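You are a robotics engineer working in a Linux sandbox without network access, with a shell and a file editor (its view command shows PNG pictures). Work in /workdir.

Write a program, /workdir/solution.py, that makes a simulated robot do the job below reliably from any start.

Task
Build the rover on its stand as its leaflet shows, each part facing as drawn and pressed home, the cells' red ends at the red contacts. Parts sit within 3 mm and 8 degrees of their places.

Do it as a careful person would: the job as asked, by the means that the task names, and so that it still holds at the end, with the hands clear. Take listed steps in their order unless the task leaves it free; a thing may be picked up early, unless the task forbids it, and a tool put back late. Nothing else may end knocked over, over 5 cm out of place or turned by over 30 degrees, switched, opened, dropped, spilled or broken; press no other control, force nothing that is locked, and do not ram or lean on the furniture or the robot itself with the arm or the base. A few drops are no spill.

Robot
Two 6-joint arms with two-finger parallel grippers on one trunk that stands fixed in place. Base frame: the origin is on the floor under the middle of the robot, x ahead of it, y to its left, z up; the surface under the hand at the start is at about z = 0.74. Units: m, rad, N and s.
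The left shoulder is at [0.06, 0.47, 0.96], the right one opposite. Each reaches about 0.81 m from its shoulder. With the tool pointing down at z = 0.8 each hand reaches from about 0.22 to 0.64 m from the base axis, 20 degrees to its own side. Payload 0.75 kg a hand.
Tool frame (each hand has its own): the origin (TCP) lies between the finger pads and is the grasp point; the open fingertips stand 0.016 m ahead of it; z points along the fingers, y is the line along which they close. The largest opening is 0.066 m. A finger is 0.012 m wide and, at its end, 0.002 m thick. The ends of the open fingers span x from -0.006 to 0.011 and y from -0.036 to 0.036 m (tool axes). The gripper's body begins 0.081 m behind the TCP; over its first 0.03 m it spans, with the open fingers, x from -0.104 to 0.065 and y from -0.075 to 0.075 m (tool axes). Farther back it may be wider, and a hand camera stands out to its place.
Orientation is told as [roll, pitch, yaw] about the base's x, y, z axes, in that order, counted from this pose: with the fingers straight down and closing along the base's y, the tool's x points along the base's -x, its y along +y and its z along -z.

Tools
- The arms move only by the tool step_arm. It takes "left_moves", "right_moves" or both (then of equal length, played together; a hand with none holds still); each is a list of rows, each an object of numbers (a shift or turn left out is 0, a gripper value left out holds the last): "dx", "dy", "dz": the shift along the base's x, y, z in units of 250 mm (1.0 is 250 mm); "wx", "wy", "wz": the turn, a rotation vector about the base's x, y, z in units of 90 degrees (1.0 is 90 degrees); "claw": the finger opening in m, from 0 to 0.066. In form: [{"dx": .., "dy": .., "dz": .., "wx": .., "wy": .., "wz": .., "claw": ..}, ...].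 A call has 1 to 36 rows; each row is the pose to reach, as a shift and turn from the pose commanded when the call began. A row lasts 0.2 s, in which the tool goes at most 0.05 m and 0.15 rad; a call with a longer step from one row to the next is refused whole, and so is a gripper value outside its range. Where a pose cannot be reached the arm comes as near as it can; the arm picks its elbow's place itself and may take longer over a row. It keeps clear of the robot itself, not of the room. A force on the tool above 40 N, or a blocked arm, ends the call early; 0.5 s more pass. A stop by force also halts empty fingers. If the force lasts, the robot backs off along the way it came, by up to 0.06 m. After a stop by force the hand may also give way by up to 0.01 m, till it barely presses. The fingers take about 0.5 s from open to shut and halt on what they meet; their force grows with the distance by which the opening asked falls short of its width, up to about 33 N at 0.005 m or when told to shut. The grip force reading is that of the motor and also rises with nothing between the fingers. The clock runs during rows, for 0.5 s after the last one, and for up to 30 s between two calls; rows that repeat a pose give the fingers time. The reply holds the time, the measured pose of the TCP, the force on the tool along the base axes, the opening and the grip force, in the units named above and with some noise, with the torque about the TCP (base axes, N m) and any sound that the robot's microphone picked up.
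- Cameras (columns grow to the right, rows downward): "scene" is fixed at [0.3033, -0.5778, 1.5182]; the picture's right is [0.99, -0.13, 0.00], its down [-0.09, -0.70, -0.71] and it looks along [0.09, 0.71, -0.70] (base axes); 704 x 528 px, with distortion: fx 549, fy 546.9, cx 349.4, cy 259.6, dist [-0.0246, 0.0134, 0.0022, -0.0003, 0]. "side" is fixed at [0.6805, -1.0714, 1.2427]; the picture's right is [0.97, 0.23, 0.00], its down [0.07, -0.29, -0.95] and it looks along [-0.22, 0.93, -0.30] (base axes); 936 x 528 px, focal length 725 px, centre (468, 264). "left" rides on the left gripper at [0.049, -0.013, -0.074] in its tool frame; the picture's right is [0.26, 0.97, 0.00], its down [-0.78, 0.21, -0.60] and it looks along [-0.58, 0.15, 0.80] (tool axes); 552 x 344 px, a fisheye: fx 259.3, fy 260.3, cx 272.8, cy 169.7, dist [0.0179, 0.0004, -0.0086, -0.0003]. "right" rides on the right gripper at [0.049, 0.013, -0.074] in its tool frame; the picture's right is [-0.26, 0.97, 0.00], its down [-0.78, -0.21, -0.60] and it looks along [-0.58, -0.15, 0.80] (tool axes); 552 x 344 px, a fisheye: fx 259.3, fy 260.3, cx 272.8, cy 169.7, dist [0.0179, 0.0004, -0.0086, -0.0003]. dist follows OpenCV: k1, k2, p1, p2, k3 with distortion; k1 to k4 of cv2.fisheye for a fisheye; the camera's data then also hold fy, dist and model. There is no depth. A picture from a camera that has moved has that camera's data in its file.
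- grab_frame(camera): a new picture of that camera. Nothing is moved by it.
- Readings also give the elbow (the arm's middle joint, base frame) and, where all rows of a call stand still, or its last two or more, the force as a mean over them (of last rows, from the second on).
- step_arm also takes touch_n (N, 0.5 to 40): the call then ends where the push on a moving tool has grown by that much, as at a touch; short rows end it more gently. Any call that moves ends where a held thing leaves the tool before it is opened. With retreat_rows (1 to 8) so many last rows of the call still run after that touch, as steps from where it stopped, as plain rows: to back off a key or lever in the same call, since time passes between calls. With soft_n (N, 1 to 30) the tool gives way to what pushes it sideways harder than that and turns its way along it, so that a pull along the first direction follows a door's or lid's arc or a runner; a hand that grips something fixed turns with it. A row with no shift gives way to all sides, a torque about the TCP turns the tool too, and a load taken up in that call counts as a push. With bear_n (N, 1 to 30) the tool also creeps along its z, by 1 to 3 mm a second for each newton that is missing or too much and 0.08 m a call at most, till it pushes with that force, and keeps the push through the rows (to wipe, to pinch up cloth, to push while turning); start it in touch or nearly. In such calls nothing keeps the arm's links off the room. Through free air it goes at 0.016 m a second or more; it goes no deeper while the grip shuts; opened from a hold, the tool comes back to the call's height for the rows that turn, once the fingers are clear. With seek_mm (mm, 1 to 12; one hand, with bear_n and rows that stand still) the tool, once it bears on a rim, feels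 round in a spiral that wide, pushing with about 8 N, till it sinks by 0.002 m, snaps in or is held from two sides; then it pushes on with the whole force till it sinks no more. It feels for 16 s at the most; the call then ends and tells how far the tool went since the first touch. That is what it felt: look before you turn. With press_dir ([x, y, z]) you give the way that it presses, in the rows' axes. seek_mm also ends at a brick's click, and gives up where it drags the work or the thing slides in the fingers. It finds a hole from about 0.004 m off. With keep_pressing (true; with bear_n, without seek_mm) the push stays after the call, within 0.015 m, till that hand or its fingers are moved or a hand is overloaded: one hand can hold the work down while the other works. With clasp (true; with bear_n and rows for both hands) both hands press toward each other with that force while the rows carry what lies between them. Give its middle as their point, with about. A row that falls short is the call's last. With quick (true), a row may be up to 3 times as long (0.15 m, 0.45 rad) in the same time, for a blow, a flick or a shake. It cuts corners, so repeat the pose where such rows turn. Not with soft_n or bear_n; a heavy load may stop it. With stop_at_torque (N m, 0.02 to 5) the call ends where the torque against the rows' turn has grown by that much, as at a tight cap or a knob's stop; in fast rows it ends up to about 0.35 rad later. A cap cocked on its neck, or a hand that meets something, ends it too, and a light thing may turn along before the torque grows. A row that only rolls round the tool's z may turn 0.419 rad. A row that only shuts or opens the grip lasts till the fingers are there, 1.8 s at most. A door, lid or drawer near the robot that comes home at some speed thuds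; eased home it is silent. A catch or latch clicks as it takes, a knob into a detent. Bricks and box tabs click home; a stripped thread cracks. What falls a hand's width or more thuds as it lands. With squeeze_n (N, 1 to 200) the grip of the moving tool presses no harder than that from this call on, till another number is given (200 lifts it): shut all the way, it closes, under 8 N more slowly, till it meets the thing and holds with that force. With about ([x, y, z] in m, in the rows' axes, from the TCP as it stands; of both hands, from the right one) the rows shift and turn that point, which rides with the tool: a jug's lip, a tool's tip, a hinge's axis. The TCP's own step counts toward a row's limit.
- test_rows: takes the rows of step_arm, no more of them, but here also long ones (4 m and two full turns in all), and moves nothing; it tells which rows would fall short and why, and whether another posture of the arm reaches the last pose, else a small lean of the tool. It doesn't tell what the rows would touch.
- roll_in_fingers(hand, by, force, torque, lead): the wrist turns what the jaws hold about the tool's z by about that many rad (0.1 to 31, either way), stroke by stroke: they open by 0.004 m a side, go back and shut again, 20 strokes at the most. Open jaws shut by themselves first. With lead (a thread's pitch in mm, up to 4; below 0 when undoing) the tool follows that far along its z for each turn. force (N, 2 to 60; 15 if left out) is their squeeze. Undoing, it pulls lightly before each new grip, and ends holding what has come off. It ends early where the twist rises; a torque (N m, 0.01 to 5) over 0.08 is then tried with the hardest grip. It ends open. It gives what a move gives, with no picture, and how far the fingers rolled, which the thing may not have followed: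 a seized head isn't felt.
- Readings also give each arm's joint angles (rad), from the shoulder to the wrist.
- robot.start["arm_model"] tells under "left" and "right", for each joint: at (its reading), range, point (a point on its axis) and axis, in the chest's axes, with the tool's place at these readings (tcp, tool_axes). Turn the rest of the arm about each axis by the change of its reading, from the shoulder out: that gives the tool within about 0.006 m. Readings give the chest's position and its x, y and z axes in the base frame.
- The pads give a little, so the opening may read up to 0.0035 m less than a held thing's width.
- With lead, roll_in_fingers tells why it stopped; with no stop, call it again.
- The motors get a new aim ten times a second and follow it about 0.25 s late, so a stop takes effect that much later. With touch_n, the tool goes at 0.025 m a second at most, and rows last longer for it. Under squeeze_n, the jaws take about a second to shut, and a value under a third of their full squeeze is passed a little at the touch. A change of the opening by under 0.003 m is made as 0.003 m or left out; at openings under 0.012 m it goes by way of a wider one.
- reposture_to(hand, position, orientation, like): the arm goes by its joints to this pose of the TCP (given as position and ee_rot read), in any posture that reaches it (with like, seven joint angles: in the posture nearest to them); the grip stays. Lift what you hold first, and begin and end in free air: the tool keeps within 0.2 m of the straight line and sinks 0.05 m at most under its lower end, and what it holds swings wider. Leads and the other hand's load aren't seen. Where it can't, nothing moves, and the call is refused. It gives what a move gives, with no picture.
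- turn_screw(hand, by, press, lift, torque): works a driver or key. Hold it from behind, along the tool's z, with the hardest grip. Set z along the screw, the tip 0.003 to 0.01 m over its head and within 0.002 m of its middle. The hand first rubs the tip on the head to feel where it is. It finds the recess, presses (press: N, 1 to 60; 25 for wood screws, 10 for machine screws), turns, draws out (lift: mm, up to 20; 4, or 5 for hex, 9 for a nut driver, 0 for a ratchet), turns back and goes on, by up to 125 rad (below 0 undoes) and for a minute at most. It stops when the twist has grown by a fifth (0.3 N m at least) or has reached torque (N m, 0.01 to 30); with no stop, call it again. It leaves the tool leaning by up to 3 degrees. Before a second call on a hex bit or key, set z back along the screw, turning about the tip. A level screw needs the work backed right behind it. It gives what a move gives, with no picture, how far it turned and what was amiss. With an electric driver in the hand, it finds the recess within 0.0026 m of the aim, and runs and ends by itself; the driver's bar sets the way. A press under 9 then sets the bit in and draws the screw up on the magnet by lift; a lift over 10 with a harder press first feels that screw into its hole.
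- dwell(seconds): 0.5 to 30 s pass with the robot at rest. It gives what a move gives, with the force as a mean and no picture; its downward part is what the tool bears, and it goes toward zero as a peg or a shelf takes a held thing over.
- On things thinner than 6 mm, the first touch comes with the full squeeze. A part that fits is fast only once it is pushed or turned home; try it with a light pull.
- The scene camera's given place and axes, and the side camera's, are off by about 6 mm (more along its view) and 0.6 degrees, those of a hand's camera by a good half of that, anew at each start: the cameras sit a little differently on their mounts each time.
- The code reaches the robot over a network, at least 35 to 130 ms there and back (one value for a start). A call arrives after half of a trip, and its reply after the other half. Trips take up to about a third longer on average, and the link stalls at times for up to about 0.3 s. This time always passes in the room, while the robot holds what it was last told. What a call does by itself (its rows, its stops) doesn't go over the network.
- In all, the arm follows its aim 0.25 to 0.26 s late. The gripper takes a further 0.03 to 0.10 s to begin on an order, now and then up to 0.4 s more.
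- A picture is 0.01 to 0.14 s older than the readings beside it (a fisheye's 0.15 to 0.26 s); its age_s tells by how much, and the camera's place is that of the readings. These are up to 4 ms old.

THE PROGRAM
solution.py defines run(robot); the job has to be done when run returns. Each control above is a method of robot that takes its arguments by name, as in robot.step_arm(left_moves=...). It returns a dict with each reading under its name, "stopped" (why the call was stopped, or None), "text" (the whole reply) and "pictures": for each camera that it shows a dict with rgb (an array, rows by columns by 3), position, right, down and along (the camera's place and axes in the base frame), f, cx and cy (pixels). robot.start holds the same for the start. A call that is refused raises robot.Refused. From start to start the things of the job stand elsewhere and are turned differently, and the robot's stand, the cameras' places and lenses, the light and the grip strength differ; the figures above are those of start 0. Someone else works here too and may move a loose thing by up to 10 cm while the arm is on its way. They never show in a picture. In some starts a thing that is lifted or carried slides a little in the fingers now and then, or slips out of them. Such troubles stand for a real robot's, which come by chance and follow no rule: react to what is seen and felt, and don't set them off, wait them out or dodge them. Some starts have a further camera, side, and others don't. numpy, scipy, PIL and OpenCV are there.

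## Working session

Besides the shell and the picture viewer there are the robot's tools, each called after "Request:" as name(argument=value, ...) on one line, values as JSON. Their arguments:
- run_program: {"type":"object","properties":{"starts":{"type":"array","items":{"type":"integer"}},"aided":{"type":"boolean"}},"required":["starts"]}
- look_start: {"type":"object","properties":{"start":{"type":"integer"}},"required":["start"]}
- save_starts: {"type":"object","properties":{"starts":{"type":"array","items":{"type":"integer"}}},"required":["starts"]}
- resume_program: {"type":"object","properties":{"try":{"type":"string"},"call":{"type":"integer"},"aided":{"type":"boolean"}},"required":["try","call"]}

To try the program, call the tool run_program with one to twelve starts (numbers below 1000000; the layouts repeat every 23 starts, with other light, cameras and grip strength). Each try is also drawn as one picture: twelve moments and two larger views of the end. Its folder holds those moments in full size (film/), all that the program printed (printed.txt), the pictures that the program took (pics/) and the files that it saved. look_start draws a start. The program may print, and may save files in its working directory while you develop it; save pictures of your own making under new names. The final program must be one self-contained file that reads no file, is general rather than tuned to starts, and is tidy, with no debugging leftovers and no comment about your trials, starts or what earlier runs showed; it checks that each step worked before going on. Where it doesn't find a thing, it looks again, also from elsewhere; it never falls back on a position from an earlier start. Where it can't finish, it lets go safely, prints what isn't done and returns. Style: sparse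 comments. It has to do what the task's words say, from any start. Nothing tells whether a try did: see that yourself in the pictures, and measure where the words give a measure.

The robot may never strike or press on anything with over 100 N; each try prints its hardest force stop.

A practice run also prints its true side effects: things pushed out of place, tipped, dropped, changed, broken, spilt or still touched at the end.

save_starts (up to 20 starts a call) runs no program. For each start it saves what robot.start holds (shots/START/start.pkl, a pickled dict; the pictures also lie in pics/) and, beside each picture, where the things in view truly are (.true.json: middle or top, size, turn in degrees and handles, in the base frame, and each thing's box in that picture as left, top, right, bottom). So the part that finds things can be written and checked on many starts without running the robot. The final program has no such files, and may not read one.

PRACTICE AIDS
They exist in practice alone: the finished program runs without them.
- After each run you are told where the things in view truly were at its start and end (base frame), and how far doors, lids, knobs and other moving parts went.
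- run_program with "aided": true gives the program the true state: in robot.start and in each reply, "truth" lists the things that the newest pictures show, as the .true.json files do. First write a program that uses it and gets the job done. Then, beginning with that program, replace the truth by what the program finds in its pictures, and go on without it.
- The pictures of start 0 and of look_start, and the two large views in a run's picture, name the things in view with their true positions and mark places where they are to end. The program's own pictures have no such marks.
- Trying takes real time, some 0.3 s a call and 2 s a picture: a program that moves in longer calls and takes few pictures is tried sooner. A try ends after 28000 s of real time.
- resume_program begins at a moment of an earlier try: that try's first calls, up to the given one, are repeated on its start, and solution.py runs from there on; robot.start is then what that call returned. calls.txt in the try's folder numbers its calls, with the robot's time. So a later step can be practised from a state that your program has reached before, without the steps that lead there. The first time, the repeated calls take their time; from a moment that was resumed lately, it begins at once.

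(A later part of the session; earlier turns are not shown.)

```bash
cd /workdir && cat src/e_arm.py
```

```text
# ---------------------------------------------------------------- arms

# Per joint: rad per N m of weight and of push, and the lag that friction causes without a load.
SAG = np.array([0, 2.6, 2.4, 10, 7, 15]) / 1000
GIVE = np.array([2.5, 3.2, 2.6, 8, 7, 15]) / 1000
PLAY = np.array([1.2, 3.5, 3, 2.3, 3.3, 2.5]) / 1000
BIG = np.array([False, True, True, False, False, False])
PEDESTAL = np.array([170.0, 830.0])


def gravity_torque(chain, q):
    upper, fore, _, R, elbow, wrist = chain.links(q)
    J, tcp, torque = chain.jacobian(q), wrist + R[:, 2] * HAND_LENGTH, np.zeros(6)
    for mass, at, joints in ((0.8, chain.shoulder + upper @ (20, 0, 206), 2), (0.75, elbow + fore[:, 2] * 190, 3),
                             (0.12, wrist + R[:, 2] * 45, 5), (0.6, tcp + R @ (-24, 0, -90), 6)):
        weight = -9.81e-3 * mass * EZ
        torque[:joints] += (np.r_[weight, np.cross(at - tcp, weight)] @ J)[:joints]
    return torque


class Calibration:
    """Where the fingers truly are at given joint readings, learnt from pictures of the chassis."""

    LOCAL = np.array([0.04, 0.06, 0.06, 0.15, 0.15, 0.2]) * DEG
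    SPAN = np.array([0.25, 0.25, 0.3, 0.5, 0.5, 0.7])

    def __init__(self, chain):
        self.chain, self.offsets, self.sightings = chain, np.zeros(6), []

    def features(self, q):
        """The nudges that each source of error, at its usual size, gives the tool."""
        q = q + self.offsets
        upper, fore, _, R, _, wrist = self.chain.links(q)
        J, torque, nothing = self.chain.jacobian(q), gravity_torque(self.chain, q), np.zeros((3, 2))
        lever = wrist + R[:, 2] * HAND_LENGTH - self.chain.shoulder
        return np.hstack([
            J * np.array([1, 1.5, 2, 3, 3, 3]) * DEG,
            np.r_[np.diag([12.0, 12, 3]), np.zeros((3, 3))],
            np.array([np.r_[np.cross(e, lever), e] for e in (EX, EY)]).T * 0.3 * DEG,
            np.r_[np.c_[upper[:, 2], fore[:, 2]], nothing] * 2,
            np.r_[R, np.zeros((3, 3))] * 2,
            np.r_[nothing, R[:, :2]] * 0.5 * DEG,
            (J * torque)[:, 1:] * np.array([0.2, 0.5, 2, 2, 5]) * DEG,
            (J * np.tanh(torque / (1, 1, 1, 0.05, 0.05, 0.01)))[:, 3:] * 0.5 * DEG]), J * self.LOCAL

    def kinship(self, a, b):
        return np.exp(-0.5 * (((a[:, None] - b) / self.SPAN) ** 2).sum(2)).repeat(6, 0).repeat(6, 1)

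    def add(self, q, T, info):
        self.sightings = self.sightings[:12] + self.sightings[12:][-70:] + [(q, T, info)]
        self.qs = np.array([q for q, _, _ in self.sightings])
        for again in (True, False):
            F, local = (np.vstack(x) for x in zip(*map(self.features, self.qs)))
            covariance = F @ F.T + local @ local.T * self.kinship(self.qs, self.qs)
            errors = []
            for k, (q, T, info) in enumerate(self.sightings):
                rows = slice(6 * k, 6 * k + 6)
                covariance[rows, rows] += (np.linalg.inv(info + belief(50, 20)) + np.linalg.inv(belief(0.2, 0.08))
                                           + 0.3 * local[rows] @ local[rows].T)
                errors.append(between(self.chain.forward(q + self.offsets), T) + self.chain.jacobian(q + self.offsets) @ self.offsets)
            self.F, self.local, self.inverse = F, local, np.linalg.inv(covariance)
            self.weights = self.inverse @ np.concatenate(errors)
            if again:
                self.offsets = (F.T @ self.weights)[:6] * np.array([1, 1.5, 2, 3, 3, 3]) * DEG

    def predict(self, q):
        """The tool's pose and its covariance."""
        T, (F, local) = self.chain.forward(q + self.offsets), self.features(q)
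        covariance = F @ F.T + 1.3 * local @ local.T
        if not self.sightings:
            return T, covariance
        shared = F @ self.F.T + local @ self.local.T * self.kinship(q[None], self.qs)
        step = shared @ self.weights - self.chain.jacobian(q + self.offsets) @ self.offsets
        return nudged(T, step), covariance - shared @ self.inverse @ shared.T


class Trouble(Exception):
    """A step didn't work."""


class Link:
    """The robot and its latest readings."""

    def __init__(self, robot):
        self.robot, self.reply, self.snaps = robot, robot.start, 0

    def listen(self, reply):
        self.snaps += any(line.startswith("heard") and "snap" in line for line in reply.get("text", "").splitlines())
        return reply

    def step(self, **arguments):
        self.reply = self.listen(self.robot.step_arm(**arguments))
        return self.reply

    def picture(self, camera):
        return Picture(self.listen(self.robot.grab_frame(camera=camera))["pictures"][camera])


class Arm:
    """q is the joint readings, aim the joint angles last commanded, tool the fingers' true pose."""

    def __init__(self, link, name):
        self.link, self.name, self.side = link, name, -1 if name == "left" else 1
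        start = link.reply
        shoulder = np.array(start["chest position"]) + np.array(start["arm_model"][name]["point"][1]) @ np.array(start["chest axes"])
        self.motors = Chain(self.side, shoulder * 1000)
        self.mount = nominal_mount(self.side)
        self.aim, self.idle = self.q - self.sag(self.q), self.force
        self.grey, self.load = None, None
        self.home = self.motors.solve(pose((300, -480 * self.side, 1010), TOOL_DOWN))[0]
        self.set_origin(pose())

    def set_origin(self, T):
        self.chain = Chain(self.side, apply(inv(T), self.motors.shoulder), -rotvec(T)[2])
        self.calibration = Calibration(self.chain)

    def reading(self, name):
        return np.array(self.link.reply[f"{self.name}_{name}"])

    @property
    def q(self):
        R = Rotation.from_euler("xyz", self.reading("ee_rot")).as_matrix() @ TOOL_DOWN
        return self.motors.solve(pose(self.reading("position") * 1000, R))[0]

    @property
    def gap(self):
        return float(self.reading("finger_gap")) * 1000

    @property
    def force(self):
        return self.reading("ft_force")

    @property
    def tool(self):
        return self.calibration.predict(self.q)[0]

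    @property
    def lag(self):
        return self.aim + self.sag(self.q) - self.q

    def sag(self, q):
        return SAG * gravity_torque(self.motors, q)

    def play(self, q):
        return PLAY + 0.58 * BIG * np.abs(self.sag(q))

    def push(self, way):
        return (self.idle - self.force) @ way

    def joints(self, T):
        q = self.chain.solve(T)[0] - self.calibration.offsets
        for _ in range(3):
            J = self.chain.jacobian(q + self.calibration.offsets)
            q = q + np.clip(np.linalg.solve(J, between(self.calibration.predict(q)[0], T)), -0.1, 0.1)
        return q

    def jacobian(self, point):
        J = self.chain.jacobian(self.q + self.calibration.offsets)
        J[:3] += np.cross(J[3:].T, self.tool[:3, :3] @ point).T
        return J

    def pedestal_room(self, q):
        """Room between the hand and the robot's own stand, as the robot reckons it."""
        Ts, (centres, radii, _) = self.motors.forward(q), hand_spheres(self.side)
        outside = centres[radii > 20] @ np.swapaxes(Ts[..., :3:2, :3], -1, -2) + Ts[..., None, :3:2, 3] - PEDESTAL
        return (length(outside.clip(0)) - radii[radii > 20]).min(-1)

    def strain(self, Ts):
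        """Rough joint readings for many tool poses, and how awkward each is; inf where out of reach."""
        true, reach = self.chain.solve(Ts)
        q = true - self.calibration.offsets
        room = np.minimum(q - JOINT_RANGE[:, 0], JOINT_RANGE[:, 1] - q)
        room[..., 2] = np.minimum(room[..., 2], np.minimum(q[..., 2], true[..., 2]) - 0.46)
        room[..., 3] -= 0.5
        room[..., 4] = np.minimum(room[..., 4], q[..., 4] - 0.2)
        cost = (np.maximum(1 - room / (0.2, 0.1, 0.4, 0.6, 0.3, 0.3), 0) ** 2).sum(-1)
        ok = (room.min(-1) > 0.04) & (reach > 280)
        ok[ok] = self.pedestal_room(q[ok]) > 18
        return q, np.where(ok, cost, np.inf)

    def limb(self, q):
        """Spheres along the forearm."""
        *_, elbow, wrist = self.chain.links(q + self.calibration.offsets)
        return elbow[..., None, :] + (wrist - elbow)[..., None, :] * np.linspace(0, 0.8, 5)[:, None], np.full(5, 50.0)

    # ------------------------------------------------------------ free moves

    def send(self, aims, claw=None):
        """Commands joint angles row by row; False if that was cut short."""
        while len(aims):
            count = 20 if len(aims) > 22 else len(aims)
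            start, rows = self.motors.forward(self.aim), []
            for aim in self.motors.forward(aims[:count]):
                step = between(start, aim) / (250, 250, 250, np.pi / 2, np.pi / 2, np.pi / 2)
                rows.append(dict(zip(("dx", "dy", "dz", "wx", "wy", "wz"), step.tolist())))
                if claw is not None:
                    rows[-1]["claw"] = float(np.clip(claw, 0, 66)) / 1000
            reply = self.link.step(**{f"{self.name}_moves": rows})
            if reply["stopped"] or "out of reach" in reply["text"]:
                self.aim = self.q
                return False
            self.aim, aims = aims[count - 1], aims[count:]
        return True

    def grip(self, claw):
        self.send([self.aim] * 3, claw)

    def spaced(self, path, pace):
        """Joint angles for the rows along a path, eased at both ends."""
        fine = np.vstack([np.linspace(a, b, int(np.abs(b - a).max() / 0.02) + 2) for a, b in zip(path, path[1:])])
        Ts = self.motors.forward(fine)
        turn = np.linalg.norm(np.diff(Ts[:, :3, :3], axis=0), axis=(1, 2)) / np.sqrt(2)
        shift = np.linalg.norm(np.diff(Ts[:, :3, 3], axis=0), axis=1)
        way = np.r_[0, np.cumsum(np.max([shift / 45, turn / 0.14, np.abs(np.diff(fine, axis=0)).max(1) / 0.2], 0) / pace + 1e-9)]
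        n = int(np.ceil(way[-1] + (1 if way[-1] > 1 else 0)))
        strides = np.r_[0.5, np.ones(n - 2), 0.5] if n > 1 else np.ones(1)
        marks = np.cumsum(strides) / strides.sum() * way[-1]
        return np.stack([np.interp(marks, way, column) for column in fine.T], 1)

    def follow(self, path, pace=1.0, claw=None):
        """Runs through joint waypoints, allowing for sag and friction; False if that was cut short."""
        begin = anchor = self.q
        aims, sense = [self.aim], np.clip(self.lag / self.play(begin), -1, 1)
        for q in self.spaced([begin, *path], pace):
            moved = np.abs(q - anchor) > 0.001
            sense, anchor = np.where(moved, np.sign(q - anchor), sense), np.where(moved, q, anchor)
            aim = q - self.sag(q) + sense * self.play(q)
            pieces = int(max(np.array(apart(*self.motors.forward([aims[-1], aim]))) / (47, 0.143))) + 1
            aims += list(np.linspace(aims[-1], aim, pieces + 1)[1:])
        if not self.send(aims[1:] + aims[-1:], claw):
            return False
        # A lag that friction can't explain means that the command isn't where it was thought to be.
        play, lag = self.play(self.q), self.lag
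        likely = lag - 0.3 * (lag - sense * play) * (sense * (self.q - begin) > 0.05)
        self.aim = self.aim + np.clip(likely, -play - 0.006, play + 0.006) - lag
        return True

    def glide(self, T, pace=0.5, claw=None):
        """Goes to a tool pose in a straight line."""
        now = self.tool
        step = between(now, T)
        count = int(np.linalg.norm(step[:3]) / 20) + 1
        return self.follow([self.joints(nudged(now, step * k / count)) for k in range(1, count + 1)], pace, claw)

    # ------------------------------------------------------------ fine moves

    def turns(self, step, point, free):
        """Changes of the free joints that come nearest to nudging a point of the tool by a step."""
        weights, change = np.array([1, 1, 1, 30, 30, 30.0]), np.zeros(6)
        change[free] = np.linalg.lstsq(weights[:, None] * self.jacobian(point)[:, free], weights * step, rcond=None)[0]
        return change

    def shift(self, step, point):
        """Nudges a point of the tool; the big joints stick when they turn back, so they are spared small turns."""
        change, lag = self.turns(step, point, PLAY > 0), self.lag
        change = self.turns(step, point, ~(BIG & (change * lag < 0) & (np.abs(change) < 0.004)))
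        sense = np.sign(change) * (np.abs(change) > 0.001)
        slack = sense * np.maximum(0.7 * self.play(self.q) - sense * lag, 0)
        return self.send([self.aim + np.clip(change + slack, -0.04, 0.04)] * 2)

    def creep(self, T, point, way, short=0.0):
        """Steers a point of the tool along a way to its place at pose T, or to a touch; gives the distance left.

        Where it would get within the distance short of that place while off its line, it first corrects that."""
        self.idle, before, waited = self.force, np.inf, 0
        for _ in range(40):
            error = between(self.tool @ pose(point), T @ pose(point))
            left = error[:3] @ way
            aside = error[:3] - left * way
            if before - left > 1.2 and left > short + 1:
                self.idle = self.force
            dbg_step(self, left, aside, error[3:], way)
            if left < 0.5 or self.push(way) > 3.5:
                break
            stride = min(left, np.clip(left - short - 1, 2, 4))
            if left - stride < short < left - 0.3 and length(aside) > 0.8 and waited < 3:
                stride, waited = 0.3, waited + 1
            before = left
            if not self.shift(np.r_[(0.8 if left > short - 1.5 else 0.3) * aside + stride * way, 0.6 * error[3:]], point):
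                raise Trouble("the arm was stopped")
        return left

    def bear(self, force, point, way):
        """Takes one step toward pushing with that force along a way, and with none across it."""
        error = force * way + self.force - self.idle
        along = error @ way
        aside = error - along * way
        change = np.clip(along, -9, 5) * way + 0.4 * unit(aside) * np.clip(length(aside) - 3, 0, 6)
        if not self.send([self.aim + GIVE * (change @ self.jacobian(point)[:3]) / 1000] * 2):
            raise Trouble("the arm was stopped")

    def ease(self, point, way):
        for _ in range(8):
            if self.push(way) < 2.5:
                break
            self.bear(-1, point, way)

    def wiggle(self, radius, point, way):
        """Rubs a point of the tool once round a circle across a way."""
        across = swing(EZ, way)[:, :2]
        u, v = (self.turns(np.r_[direction, 0, 0, 0], point, ~BIG).clip(-0.008, 0.008) for direction in across.T)
        circle = [self.aim + radius * (u * np.cos(a) + v * np.sin(a)) for a in np.arange(10) * 40 * DEG + RANDOM.uniform(0, 7)]
        if not self.send(circle + [self.aim] * 2):
            raise Trouble("the arm was stopped")
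```

```bash
cd /workdir && cat src/j_build.py
```

```text
# ---------------------------------------------------------------- handling parts

class Dropped(Trouble):
    """A part has left the fingers."""


class Handler(Finder):
    """Picks parts up, regrasps them and sets them down."""

    @staticmethod
    def held(part):
        return part.holder.tool @ part.grip

    @staticmethod
    def close_on(arm, part, seen, G, width, skew=(0, 0)):
        """From the standoff: moves the fingers round a part seen at this pose and shuts them; gives the grip."""
        T = skewed(seen @ G, skew)
        if not arm.glide(T @ pose((0, 0, -15)), 0.3) or arm.creep(T, PAD, T[:3, 2], 7) > 2.5:
            raise Trouble(f"the fingers can't get round the {part.name}")
        error = between(pose(PAD), inv(G) @ inv(seen) @ arm.tool @ pose(PAD)) * (1, 0, 1, 0, 1, 0)
        arm.grip(0)
        dbg("closed", part.name, error[[0, 2]], "gap %.1f of %.1f" % (arm.gap, width), arm.reading("grasp_force"))
        if not max(0.9 * width - 2.5, 0.35) < arm.gap < width + 3:
            raise Trouble(f"the {part.name} isn't between the fingers")
        return inv(G @ nudged(pose(PAD), error) @ pose(-PAD))

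    def let_go(self, arm, T):
        """Opens the fingers as far as there is room, leaving their part at pose T, and draws the hand back."""
        part, opening = arm.load, arm.gap + np.array([16, 12, 9, 6.0])
        arm.load = part.holder = None
        roomy = clearance(self.obstacles(part), *hand_at(np.array([arm.tool] * 4), opening, arm.side)) > 1
        part.T = T
        arm.grip(opening[roomy.argmax() if roomy.any() else -1])
        self.withdraw(arm)

    def withdraw(self, arm):
        tool = arm.tool
        ways = [STANDOFF * unit(k * EZ - tool[:3, 2]) for k in (0, 0.4, 1, 3)]
        rooms = [self.room(arm, np.array([arm.joints(shifted(tool, way * k)) for k in (0.25, 0.5, 1)])).min()
                 if np.isfinite(arm.strain(shifted(tool, way)[None])[1][0]) else -np.inf for way in ways]
        arm.glide(shifted(tool, ways[np.argmax(np.minimum(rooms, 1) - np.arange(4) * 0.3)]), 0.2)

    def fetch(self, part, seat):
        self.examine(part)
        sunk = part.kind.lowest(part.T)
        sunk = sunk * (sunk < 2) * EZ
        part.T = shifted(part.T, -sunk)
        for arm, G, width, skew in itertools.islice(Plan(self, part, seat).picks(), 10):
            self.park(self.other(arm))
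            opening = width + OPEN + 0.3 * np.abs(skew).sum()
            route = self.route(arm, arm.joints(skewed(part.T @ G, skew) @ BACK), opening)
            if route:
                break
        else:
            raise Trouble(f"the {part.name} can't be reached")
        if not arm.follow(route, claw=opening):
            raise Trouble("the arm was stopped on its way")
        seen, score = self.match(part, shifted(part.T, sunk), self.look(arm, part), (2, 2, 1), (2, 2, 4))
        if score < FAINTEST:
            raise Missing(f"the {part.name} isn't where it was seen")
        try:
            part.grip = self.close_on(arm, part, seen, G, width, skew)
        except Trouble:
            arm.grip(opening)
            self.withdraw(arm)
            raise
        arm.load, part.holder, part.width, part.likeness = part, arm, width, score
        arm.glide(shifted(arm.tool, 30 * EZ), 0.2)
        self.check_grip(arm)

    def check_grip(self, arm):
        """Looks at how the part sits in the fingers."""
        part = arm.load
        picture, tool = self.look(arm, part), arm.tool
        seen, score = self.match(part, tool @ part.grip, picture, (2, 0.5, 1.5), (2, 6, 2), tool[:3, :3])
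        if score < 0.6 * part.likeness:
            wider = self.match(part, tool @ part.grip, picture, (6, 1, 6), (6, 25, 6), tool[:3, :3])
            seen, score = wider if wider[1] > score + 0.1 else (seen, score)
        dbg("grip", part.name, "%.2f" % score, "gap %.1f" % arm.gap, ang(between(part.grip @ pose(part.shape.middle), inv(tool) @ seen @ pose(part.shape.middle))))
        if arm.gap < 0.6 and (part.width > 3 or score < FAINTEST):
            part.T, self.jolted = tool @ part.grip, True
            arm.load = part.holder = None
            raise Dropped(f"the {part.name} has slipped out")
        if score > 0.1:
            part.grip, part.likeness = inv(tool) @ seen, score

    def carry(self, arm, T):
        """Brings the held part to a pose."""
        self.travel(arm, arm.joints(T @ inv(arm.load.grip)), pace=0.7)
        self.check_grip(arm)

    def hand_over(self, giver, T, G, width):
        part, taker = giver.load, self.other(giver)
        self.carry(giver, T)
        self.travel(taker, taker.joints(self.held(part) @ G @ BACK), width + OPEN)
        seen, score = self.match(part, self.held(part), self.look(taker, part), 2, 2)
        try:
            if score < FAINTEST:
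                raise Trouble(f"the {taker.name} hand can't make out the {part.name}")
            grip = self.close_on(taker, part, seen, G, width)
        except Trouble:
            taker.grip(width + OPEN)
            taker.glide(taker.tool @ BACK, 0.3)
            raise
        giver.grip(part.width + OPEN)
        giver.load, taker.load = None, part
        part.holder, part.grip, part.width, part.likeness = taker, grip, width, score
        giver.glide(giver.tool @ BACK, 0.2)
        giver.glide(giver.tool @ BACK)
        self.park(giver)
        self.check_grip(taker)

    def set_down(self, arm, T):
        part = arm.load
        self.carry(arm, shifted(T, 30 * EZ))
        arm.glide(shifted(T, 8 * EZ) @ inv(part.grip), 0.3)
        arm.creep(shifted(T, -1.5 * EZ) @ inv(part.grip), apply(part.grip, part.shape.middle), -EZ)
        self.let_go(arm, self.held(part))


# ---------------------------------------------------------------- building

SNAP_FORCE, HOLD_FORCE = 28, 10
FOOTING = (-65.7, 80.3)
RESTS = np.array([(74, 0), (42.6, 7), (42.6, -7), (13.1, 0), (-26.9, 10), (-26.9, -10)])


class Builder(Handler):
    """Sets the parts in and presses them home."""

    def place(self, seat, like, height=0.0):
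        return shifted(self.rover @ seat.T @ like, -height * seat.push)

    def touch(self, arm, spots, costs, way, avoid=None):
        """Sets the shut fingertips on the best of these spots; gives the point of the tool that touches."""
        Ts, tips, costs = touches(arm, spots, costs, way, self.obstacles(), avoid)
        for T, tip, cost in zip(Ts[:40:4], tips[::4], costs[::4]):
            route = self.route(arm, arm.joints(shifted(T, -30 * way)), 0)
            if route and arm.follow(route, claw=0):
                self.look(arm)
                dbg("touch", arm.name, apply(T, tip), T[:3, 2], "cost %.1f" % cost)
                if arm.glide(shifted(T, -8 * way), 0.3):
                    arm.creep(shifted(T, 5 * way), tip, way, 5)
                    return tip
        raise Trouble(f"the {arm.name} hand finds no way to press")

    def lift_off(self, arm, point, way):
        arm.ease(point, way)
        arm.glide(shifted(arm.tool, -30 * way), 0.2)

    def steady(self, worker, seat):
        """Holds the chassis down with the other hand where a push on this seat could tip it; gives what touches."""
        arm, x = self.other(worker), (self.rover @ seat.T)[0, 3]
        if seat.push[2] == 0 or FOOTING[0] + 12 < x < FOOTING[1] - 5 or abs(seat.T[1, 3]) > 20:
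            return None
        spots = apply(self.rover, np.c_[RESTS, np.full(len(RESTS), 200)])
        spots[:, 2] -= [cast(self.bodies(), spot + (0, 2, 0), -EZ[None])[0][0] for spot in spots]
        lever = np.maximum(spots[:, 0] - FOOTING[0] if x < 0 else FOOTING[1] - spots[:, 0], 1)
        tools = [shifted(worker.tool, k * seat.push) for k in (0, seat.depth + 25)]
        centres, radii = self.bulk(worker, np.array([worker.joints(T) for T in tools]))
        try:
            tip = self.touch(arm, spots, (130 / lever) ** 2, -EZ, (centres.reshape(-1, 3), np.tile(radii, 2)))
        except Trouble:
            dbg("no hold")
            if x < FOOTING[0]:
                raise
            return None
        for _ in range(5):
            if arm.push(-EZ) < HOLD_FORCE - 1:
                arm.bear(HOLD_FORCE + 1, tip, -EZ)
        dbg("steady", "%.1f" % arm.push(-EZ), arm.force)
        return tip

    def enter(self, arm, seat, like):
        """Feels for the socket, each time at its likeliest place, until the part stands in it."""
        part, way, snaps = arm.load, seat.push, self.link.snaps
        offsets = np.array(list(itertools.product(np.arange(-3, 3.1, 0.25), repeat=2))) @ swing(EZ, way)[:, :2].T
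        odds = (1 + (length(offsets) / 1.3) ** 2) ** -2

        def error():
            return self.held(part)[:3, 3] - self.place(seat, like)[:3, 3]

        def inside():
            dbg("  feel", error(), "push %.1f" % arm.push(way), arm.force)
            return -error() @ way < seat.inside or self.link.snaps > snaps

        def tool(height):
            return shifted(self.place(seat, like, height), offset) @ inv(part.grip)

        for attempt in range(6):
            offset = offsets[np.argmax(np.exp(-length(offsets[:, None] - offsets) ** 2) @ odds)]
            if not arm.glide(tool(seat.depth + 9), 0.2):
                raise Trouble("the arm was stopped on its way")
            self.check_grip(arm)
            point = part.grip[:3, 3]
            dbg("peck", part.name, attempt, offset)
            arm.creep(tool(0), point, way, seat.depth)
            for radius in (1.4, 2.4, 0):
                for _ in range(3):
                    if inside():
                        return
                    if arm.push(way) > 4.5:
                        break
                    arm.bear(6, point, way)
                if radius:
                    arm.wiggle(radius, point, way)
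            if inside():
                return
            odds *= 1 - 0.9 * np.exp(-(length(np.cross(offsets - error(), way)) / 1.1) ** 2)
            arm.ease(point, way)
            arm.glide(shifted(arm.tool, -7 * way), 0.1)
        raise Trouble(f"the {part.name} doesn't find its socket")

    def press(self, arm, point, way, travel, snaps):
        """Pushes ever harder, then eases off; True if a part has snapped home since that count."""
        begin, full = apply(arm.tool, point), 0
        for _ in range(16):
            moved = apply(arm.tool, point) - begin
            dbg("  press", moved, "push %.1f" % arm.push(way), arm.force, self.link.snaps - snaps)
            full += arm.push(way) > SNAP_FORCE - 2
            if self.link.snaps > snaps or full > 1 or length(np.cross(moved, way)) > 5 or moved @ way > travel + 3 + 0.2 * arm.push(way):
                break
            arm.bear(SNAP_FORCE, point, way)
        arm.ease(point, way)
        dbg("  eased", apply(arm.tool, point) - begin, "push %.1f" % arm.push(way), arm.force)
        self.jolted = True
        return self.link.snaps > snaps

    def insert(self, arm, seat, like):
        part, helper, tip = arm.load, self.other(arm), None
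        self.carry(arm, self.place(seat, like, seat.depth + 25))
        try:
            tip, snaps = self.steady(arm, seat), self.link.snaps
            self.enter(arm, seat, like)
            travel = (self.place(seat, like) - self.held(part))[:3, 3] @ seat.push
            if self.press(arm, part.grip[:3, 3], seat.push, travel, snaps):
                part.seat = seat
            else:
                self.check_grip(arm)
                dbg("unsnapped", part.name, ang(between(self.place(seat, like), self.held(part))))
                if not self.perched(part, seat, self.held(part)):
                    raise Trouble(f"the {part.name} doesn't go in")
            self.let_go(arm, self.place(seat, like) if part.seat else self.held(part))
        except Trouble:
            self.lift_off(arm, PAD, seat.push)
            raise
        finally:
            if tip is not None:
                self.lift_off(helper, tip, -EZ)
        picture = self.look(arm, part)
        seen, score = self.match(part, part.T, picture, 1.5, 3)
        dbg("after", part.name, bool(part.seat), "%.2f" % score, ang(between(self.place(seat, like), seen)))

    def perched(self, part, seat, T):
        """Whether a part at pose T stands in its socket."""
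        error = apply(T, part.shape.middle) - apply(self.place(seat, pose()), part.shape.middle)
        return (part.kind.gap(T, self.place(seat, pose()))[1] < 7 * DEG and length(np.cross(error, seat.push)) < 2.5
                and -3 < -error @ seat.push < seat.inside + 1)

    def press_home(self, part, seat):
        """Presses a part that stands in its socket home with the fingertips."""
        spots = apply(self.place(seat, pose()), seat.tops)
        arm = min(self.arms, key=lambda arm: touches(arm, spots, np.zeros(len(spots)), seat.push, self.obstacles())[2].min(initial=99))
        helper, snaps, rest = self.other(arm), self.link.snaps, None
        self.park(helper)
        tip = self.touch(arm, spots - 2 * seat.push, np.zeros(len(spots)), seat.push)
        try:
            rest = self.steady(arm, seat)
            if self.press(arm, tip, seat.push, seat.inside, snaps):
                part.seat, part.T = seat, self.place(seat, pose())
        finally:
            self.lift_off(arm, tip, seat.push)
            if rest is not None:
                self.lift_off(helper, rest, -EZ)
        self.look(arm)
        part.pressed += 1
        dbg("pressed home", part.name, bool(part.seat))

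    def advance(self, part, seat):
        """Takes the next step that brings a part nearer to its seat."""
        if not part.holder:
            if self.perched(part, seat, part.T):
                if part.pressed < 1:
                    return self.press_home(part, seat)
                self.examine(part)
                shift, turn = part.kind.gap(part.T, self.place(seat, pose()))
                dbg("unheard", part.name, shift, turn / DEG)
                if shift < 2 and turn < 4 * DEG:
                    part.seat = seat
                    return
            part.pressed = 0
            return self.fetch(part, seat)
        arm, G, plan = part.holder, inv(part.grip), Plan(self, part, seat)
        direct = plan.seating(arm, G[None], np.array([part.width]), 1.5)[0]
        ways = [(direct.min(), self.insert, (seat, part.kind.symmetries[direct.argmin()]))]
        if direct.min() > RELAY:
            for _ in range(3):
                ways += [(cost, self.hand_over, rest) for cost, *rest in plan.meetings(arm, G, part.width)[:1]]
                ways += [(cost, self.set_down, rest) for cost, *rest in plan.relays(arm, G, part.width)[:1]]
                if min(way[0] for way in ways) < np.inf:
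                    break
                plan.sweep({arm: plan.grasps.costs for arm in self.arms})
        cost, action, arguments = min(ways, key=lambda way: way[0])
        dbg("next", part.name, arm.name, [(way[1].__name__, round(float(way[0]), 1)) for way in ways])
        if not np.isfinite(cost):
            raise Trouble(f"no way to seat the {part.name}")
        self.park(self.other(arm))
        action(arm, *arguments)

    def fill(self, seat):
        shaken = False
        for _ in range(9):
            spare = [part for part in self.parts if part.name == seat.name and not part.seat]
            part = min(spare, key=lambda part: -1 if part.holder else np.inf if part.T is None else length(part.middle - seat.T[:3, 3]))
            try:
                if shaken and part.holder:
                    self.check_grip(part.holder)
                shaken = False
                if part.T is None:
                    self.survey()
                if part.T is None:
                    break
                self.advance(part, seat)
            except (Missing, Dropped) as trouble:
                dbg("!!", trouble)
                near, part.T = part.middle, None
                self.survey(near)
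            except Trouble as trouble:
                dbg("!!", trouble)
                shaken = True
            if part.seat:
                return
        if part.holder: part.holder.grip(66); part.holder.load = part.holder = None; part.T = None
        dbg("GAVE UP", seat.name)


def run(robot):
    builder = Builder(robot, [Part(seat.name) for seat in SEATS])
    try:
        builder.survey(pictures=builder.set_up())
        for seat in SEATS:
            builder.fill(seat)
        for arm in builder.arms:
            builder.park(arm)
    except Trouble as trouble:
        print("Not finished:", trouble)
```

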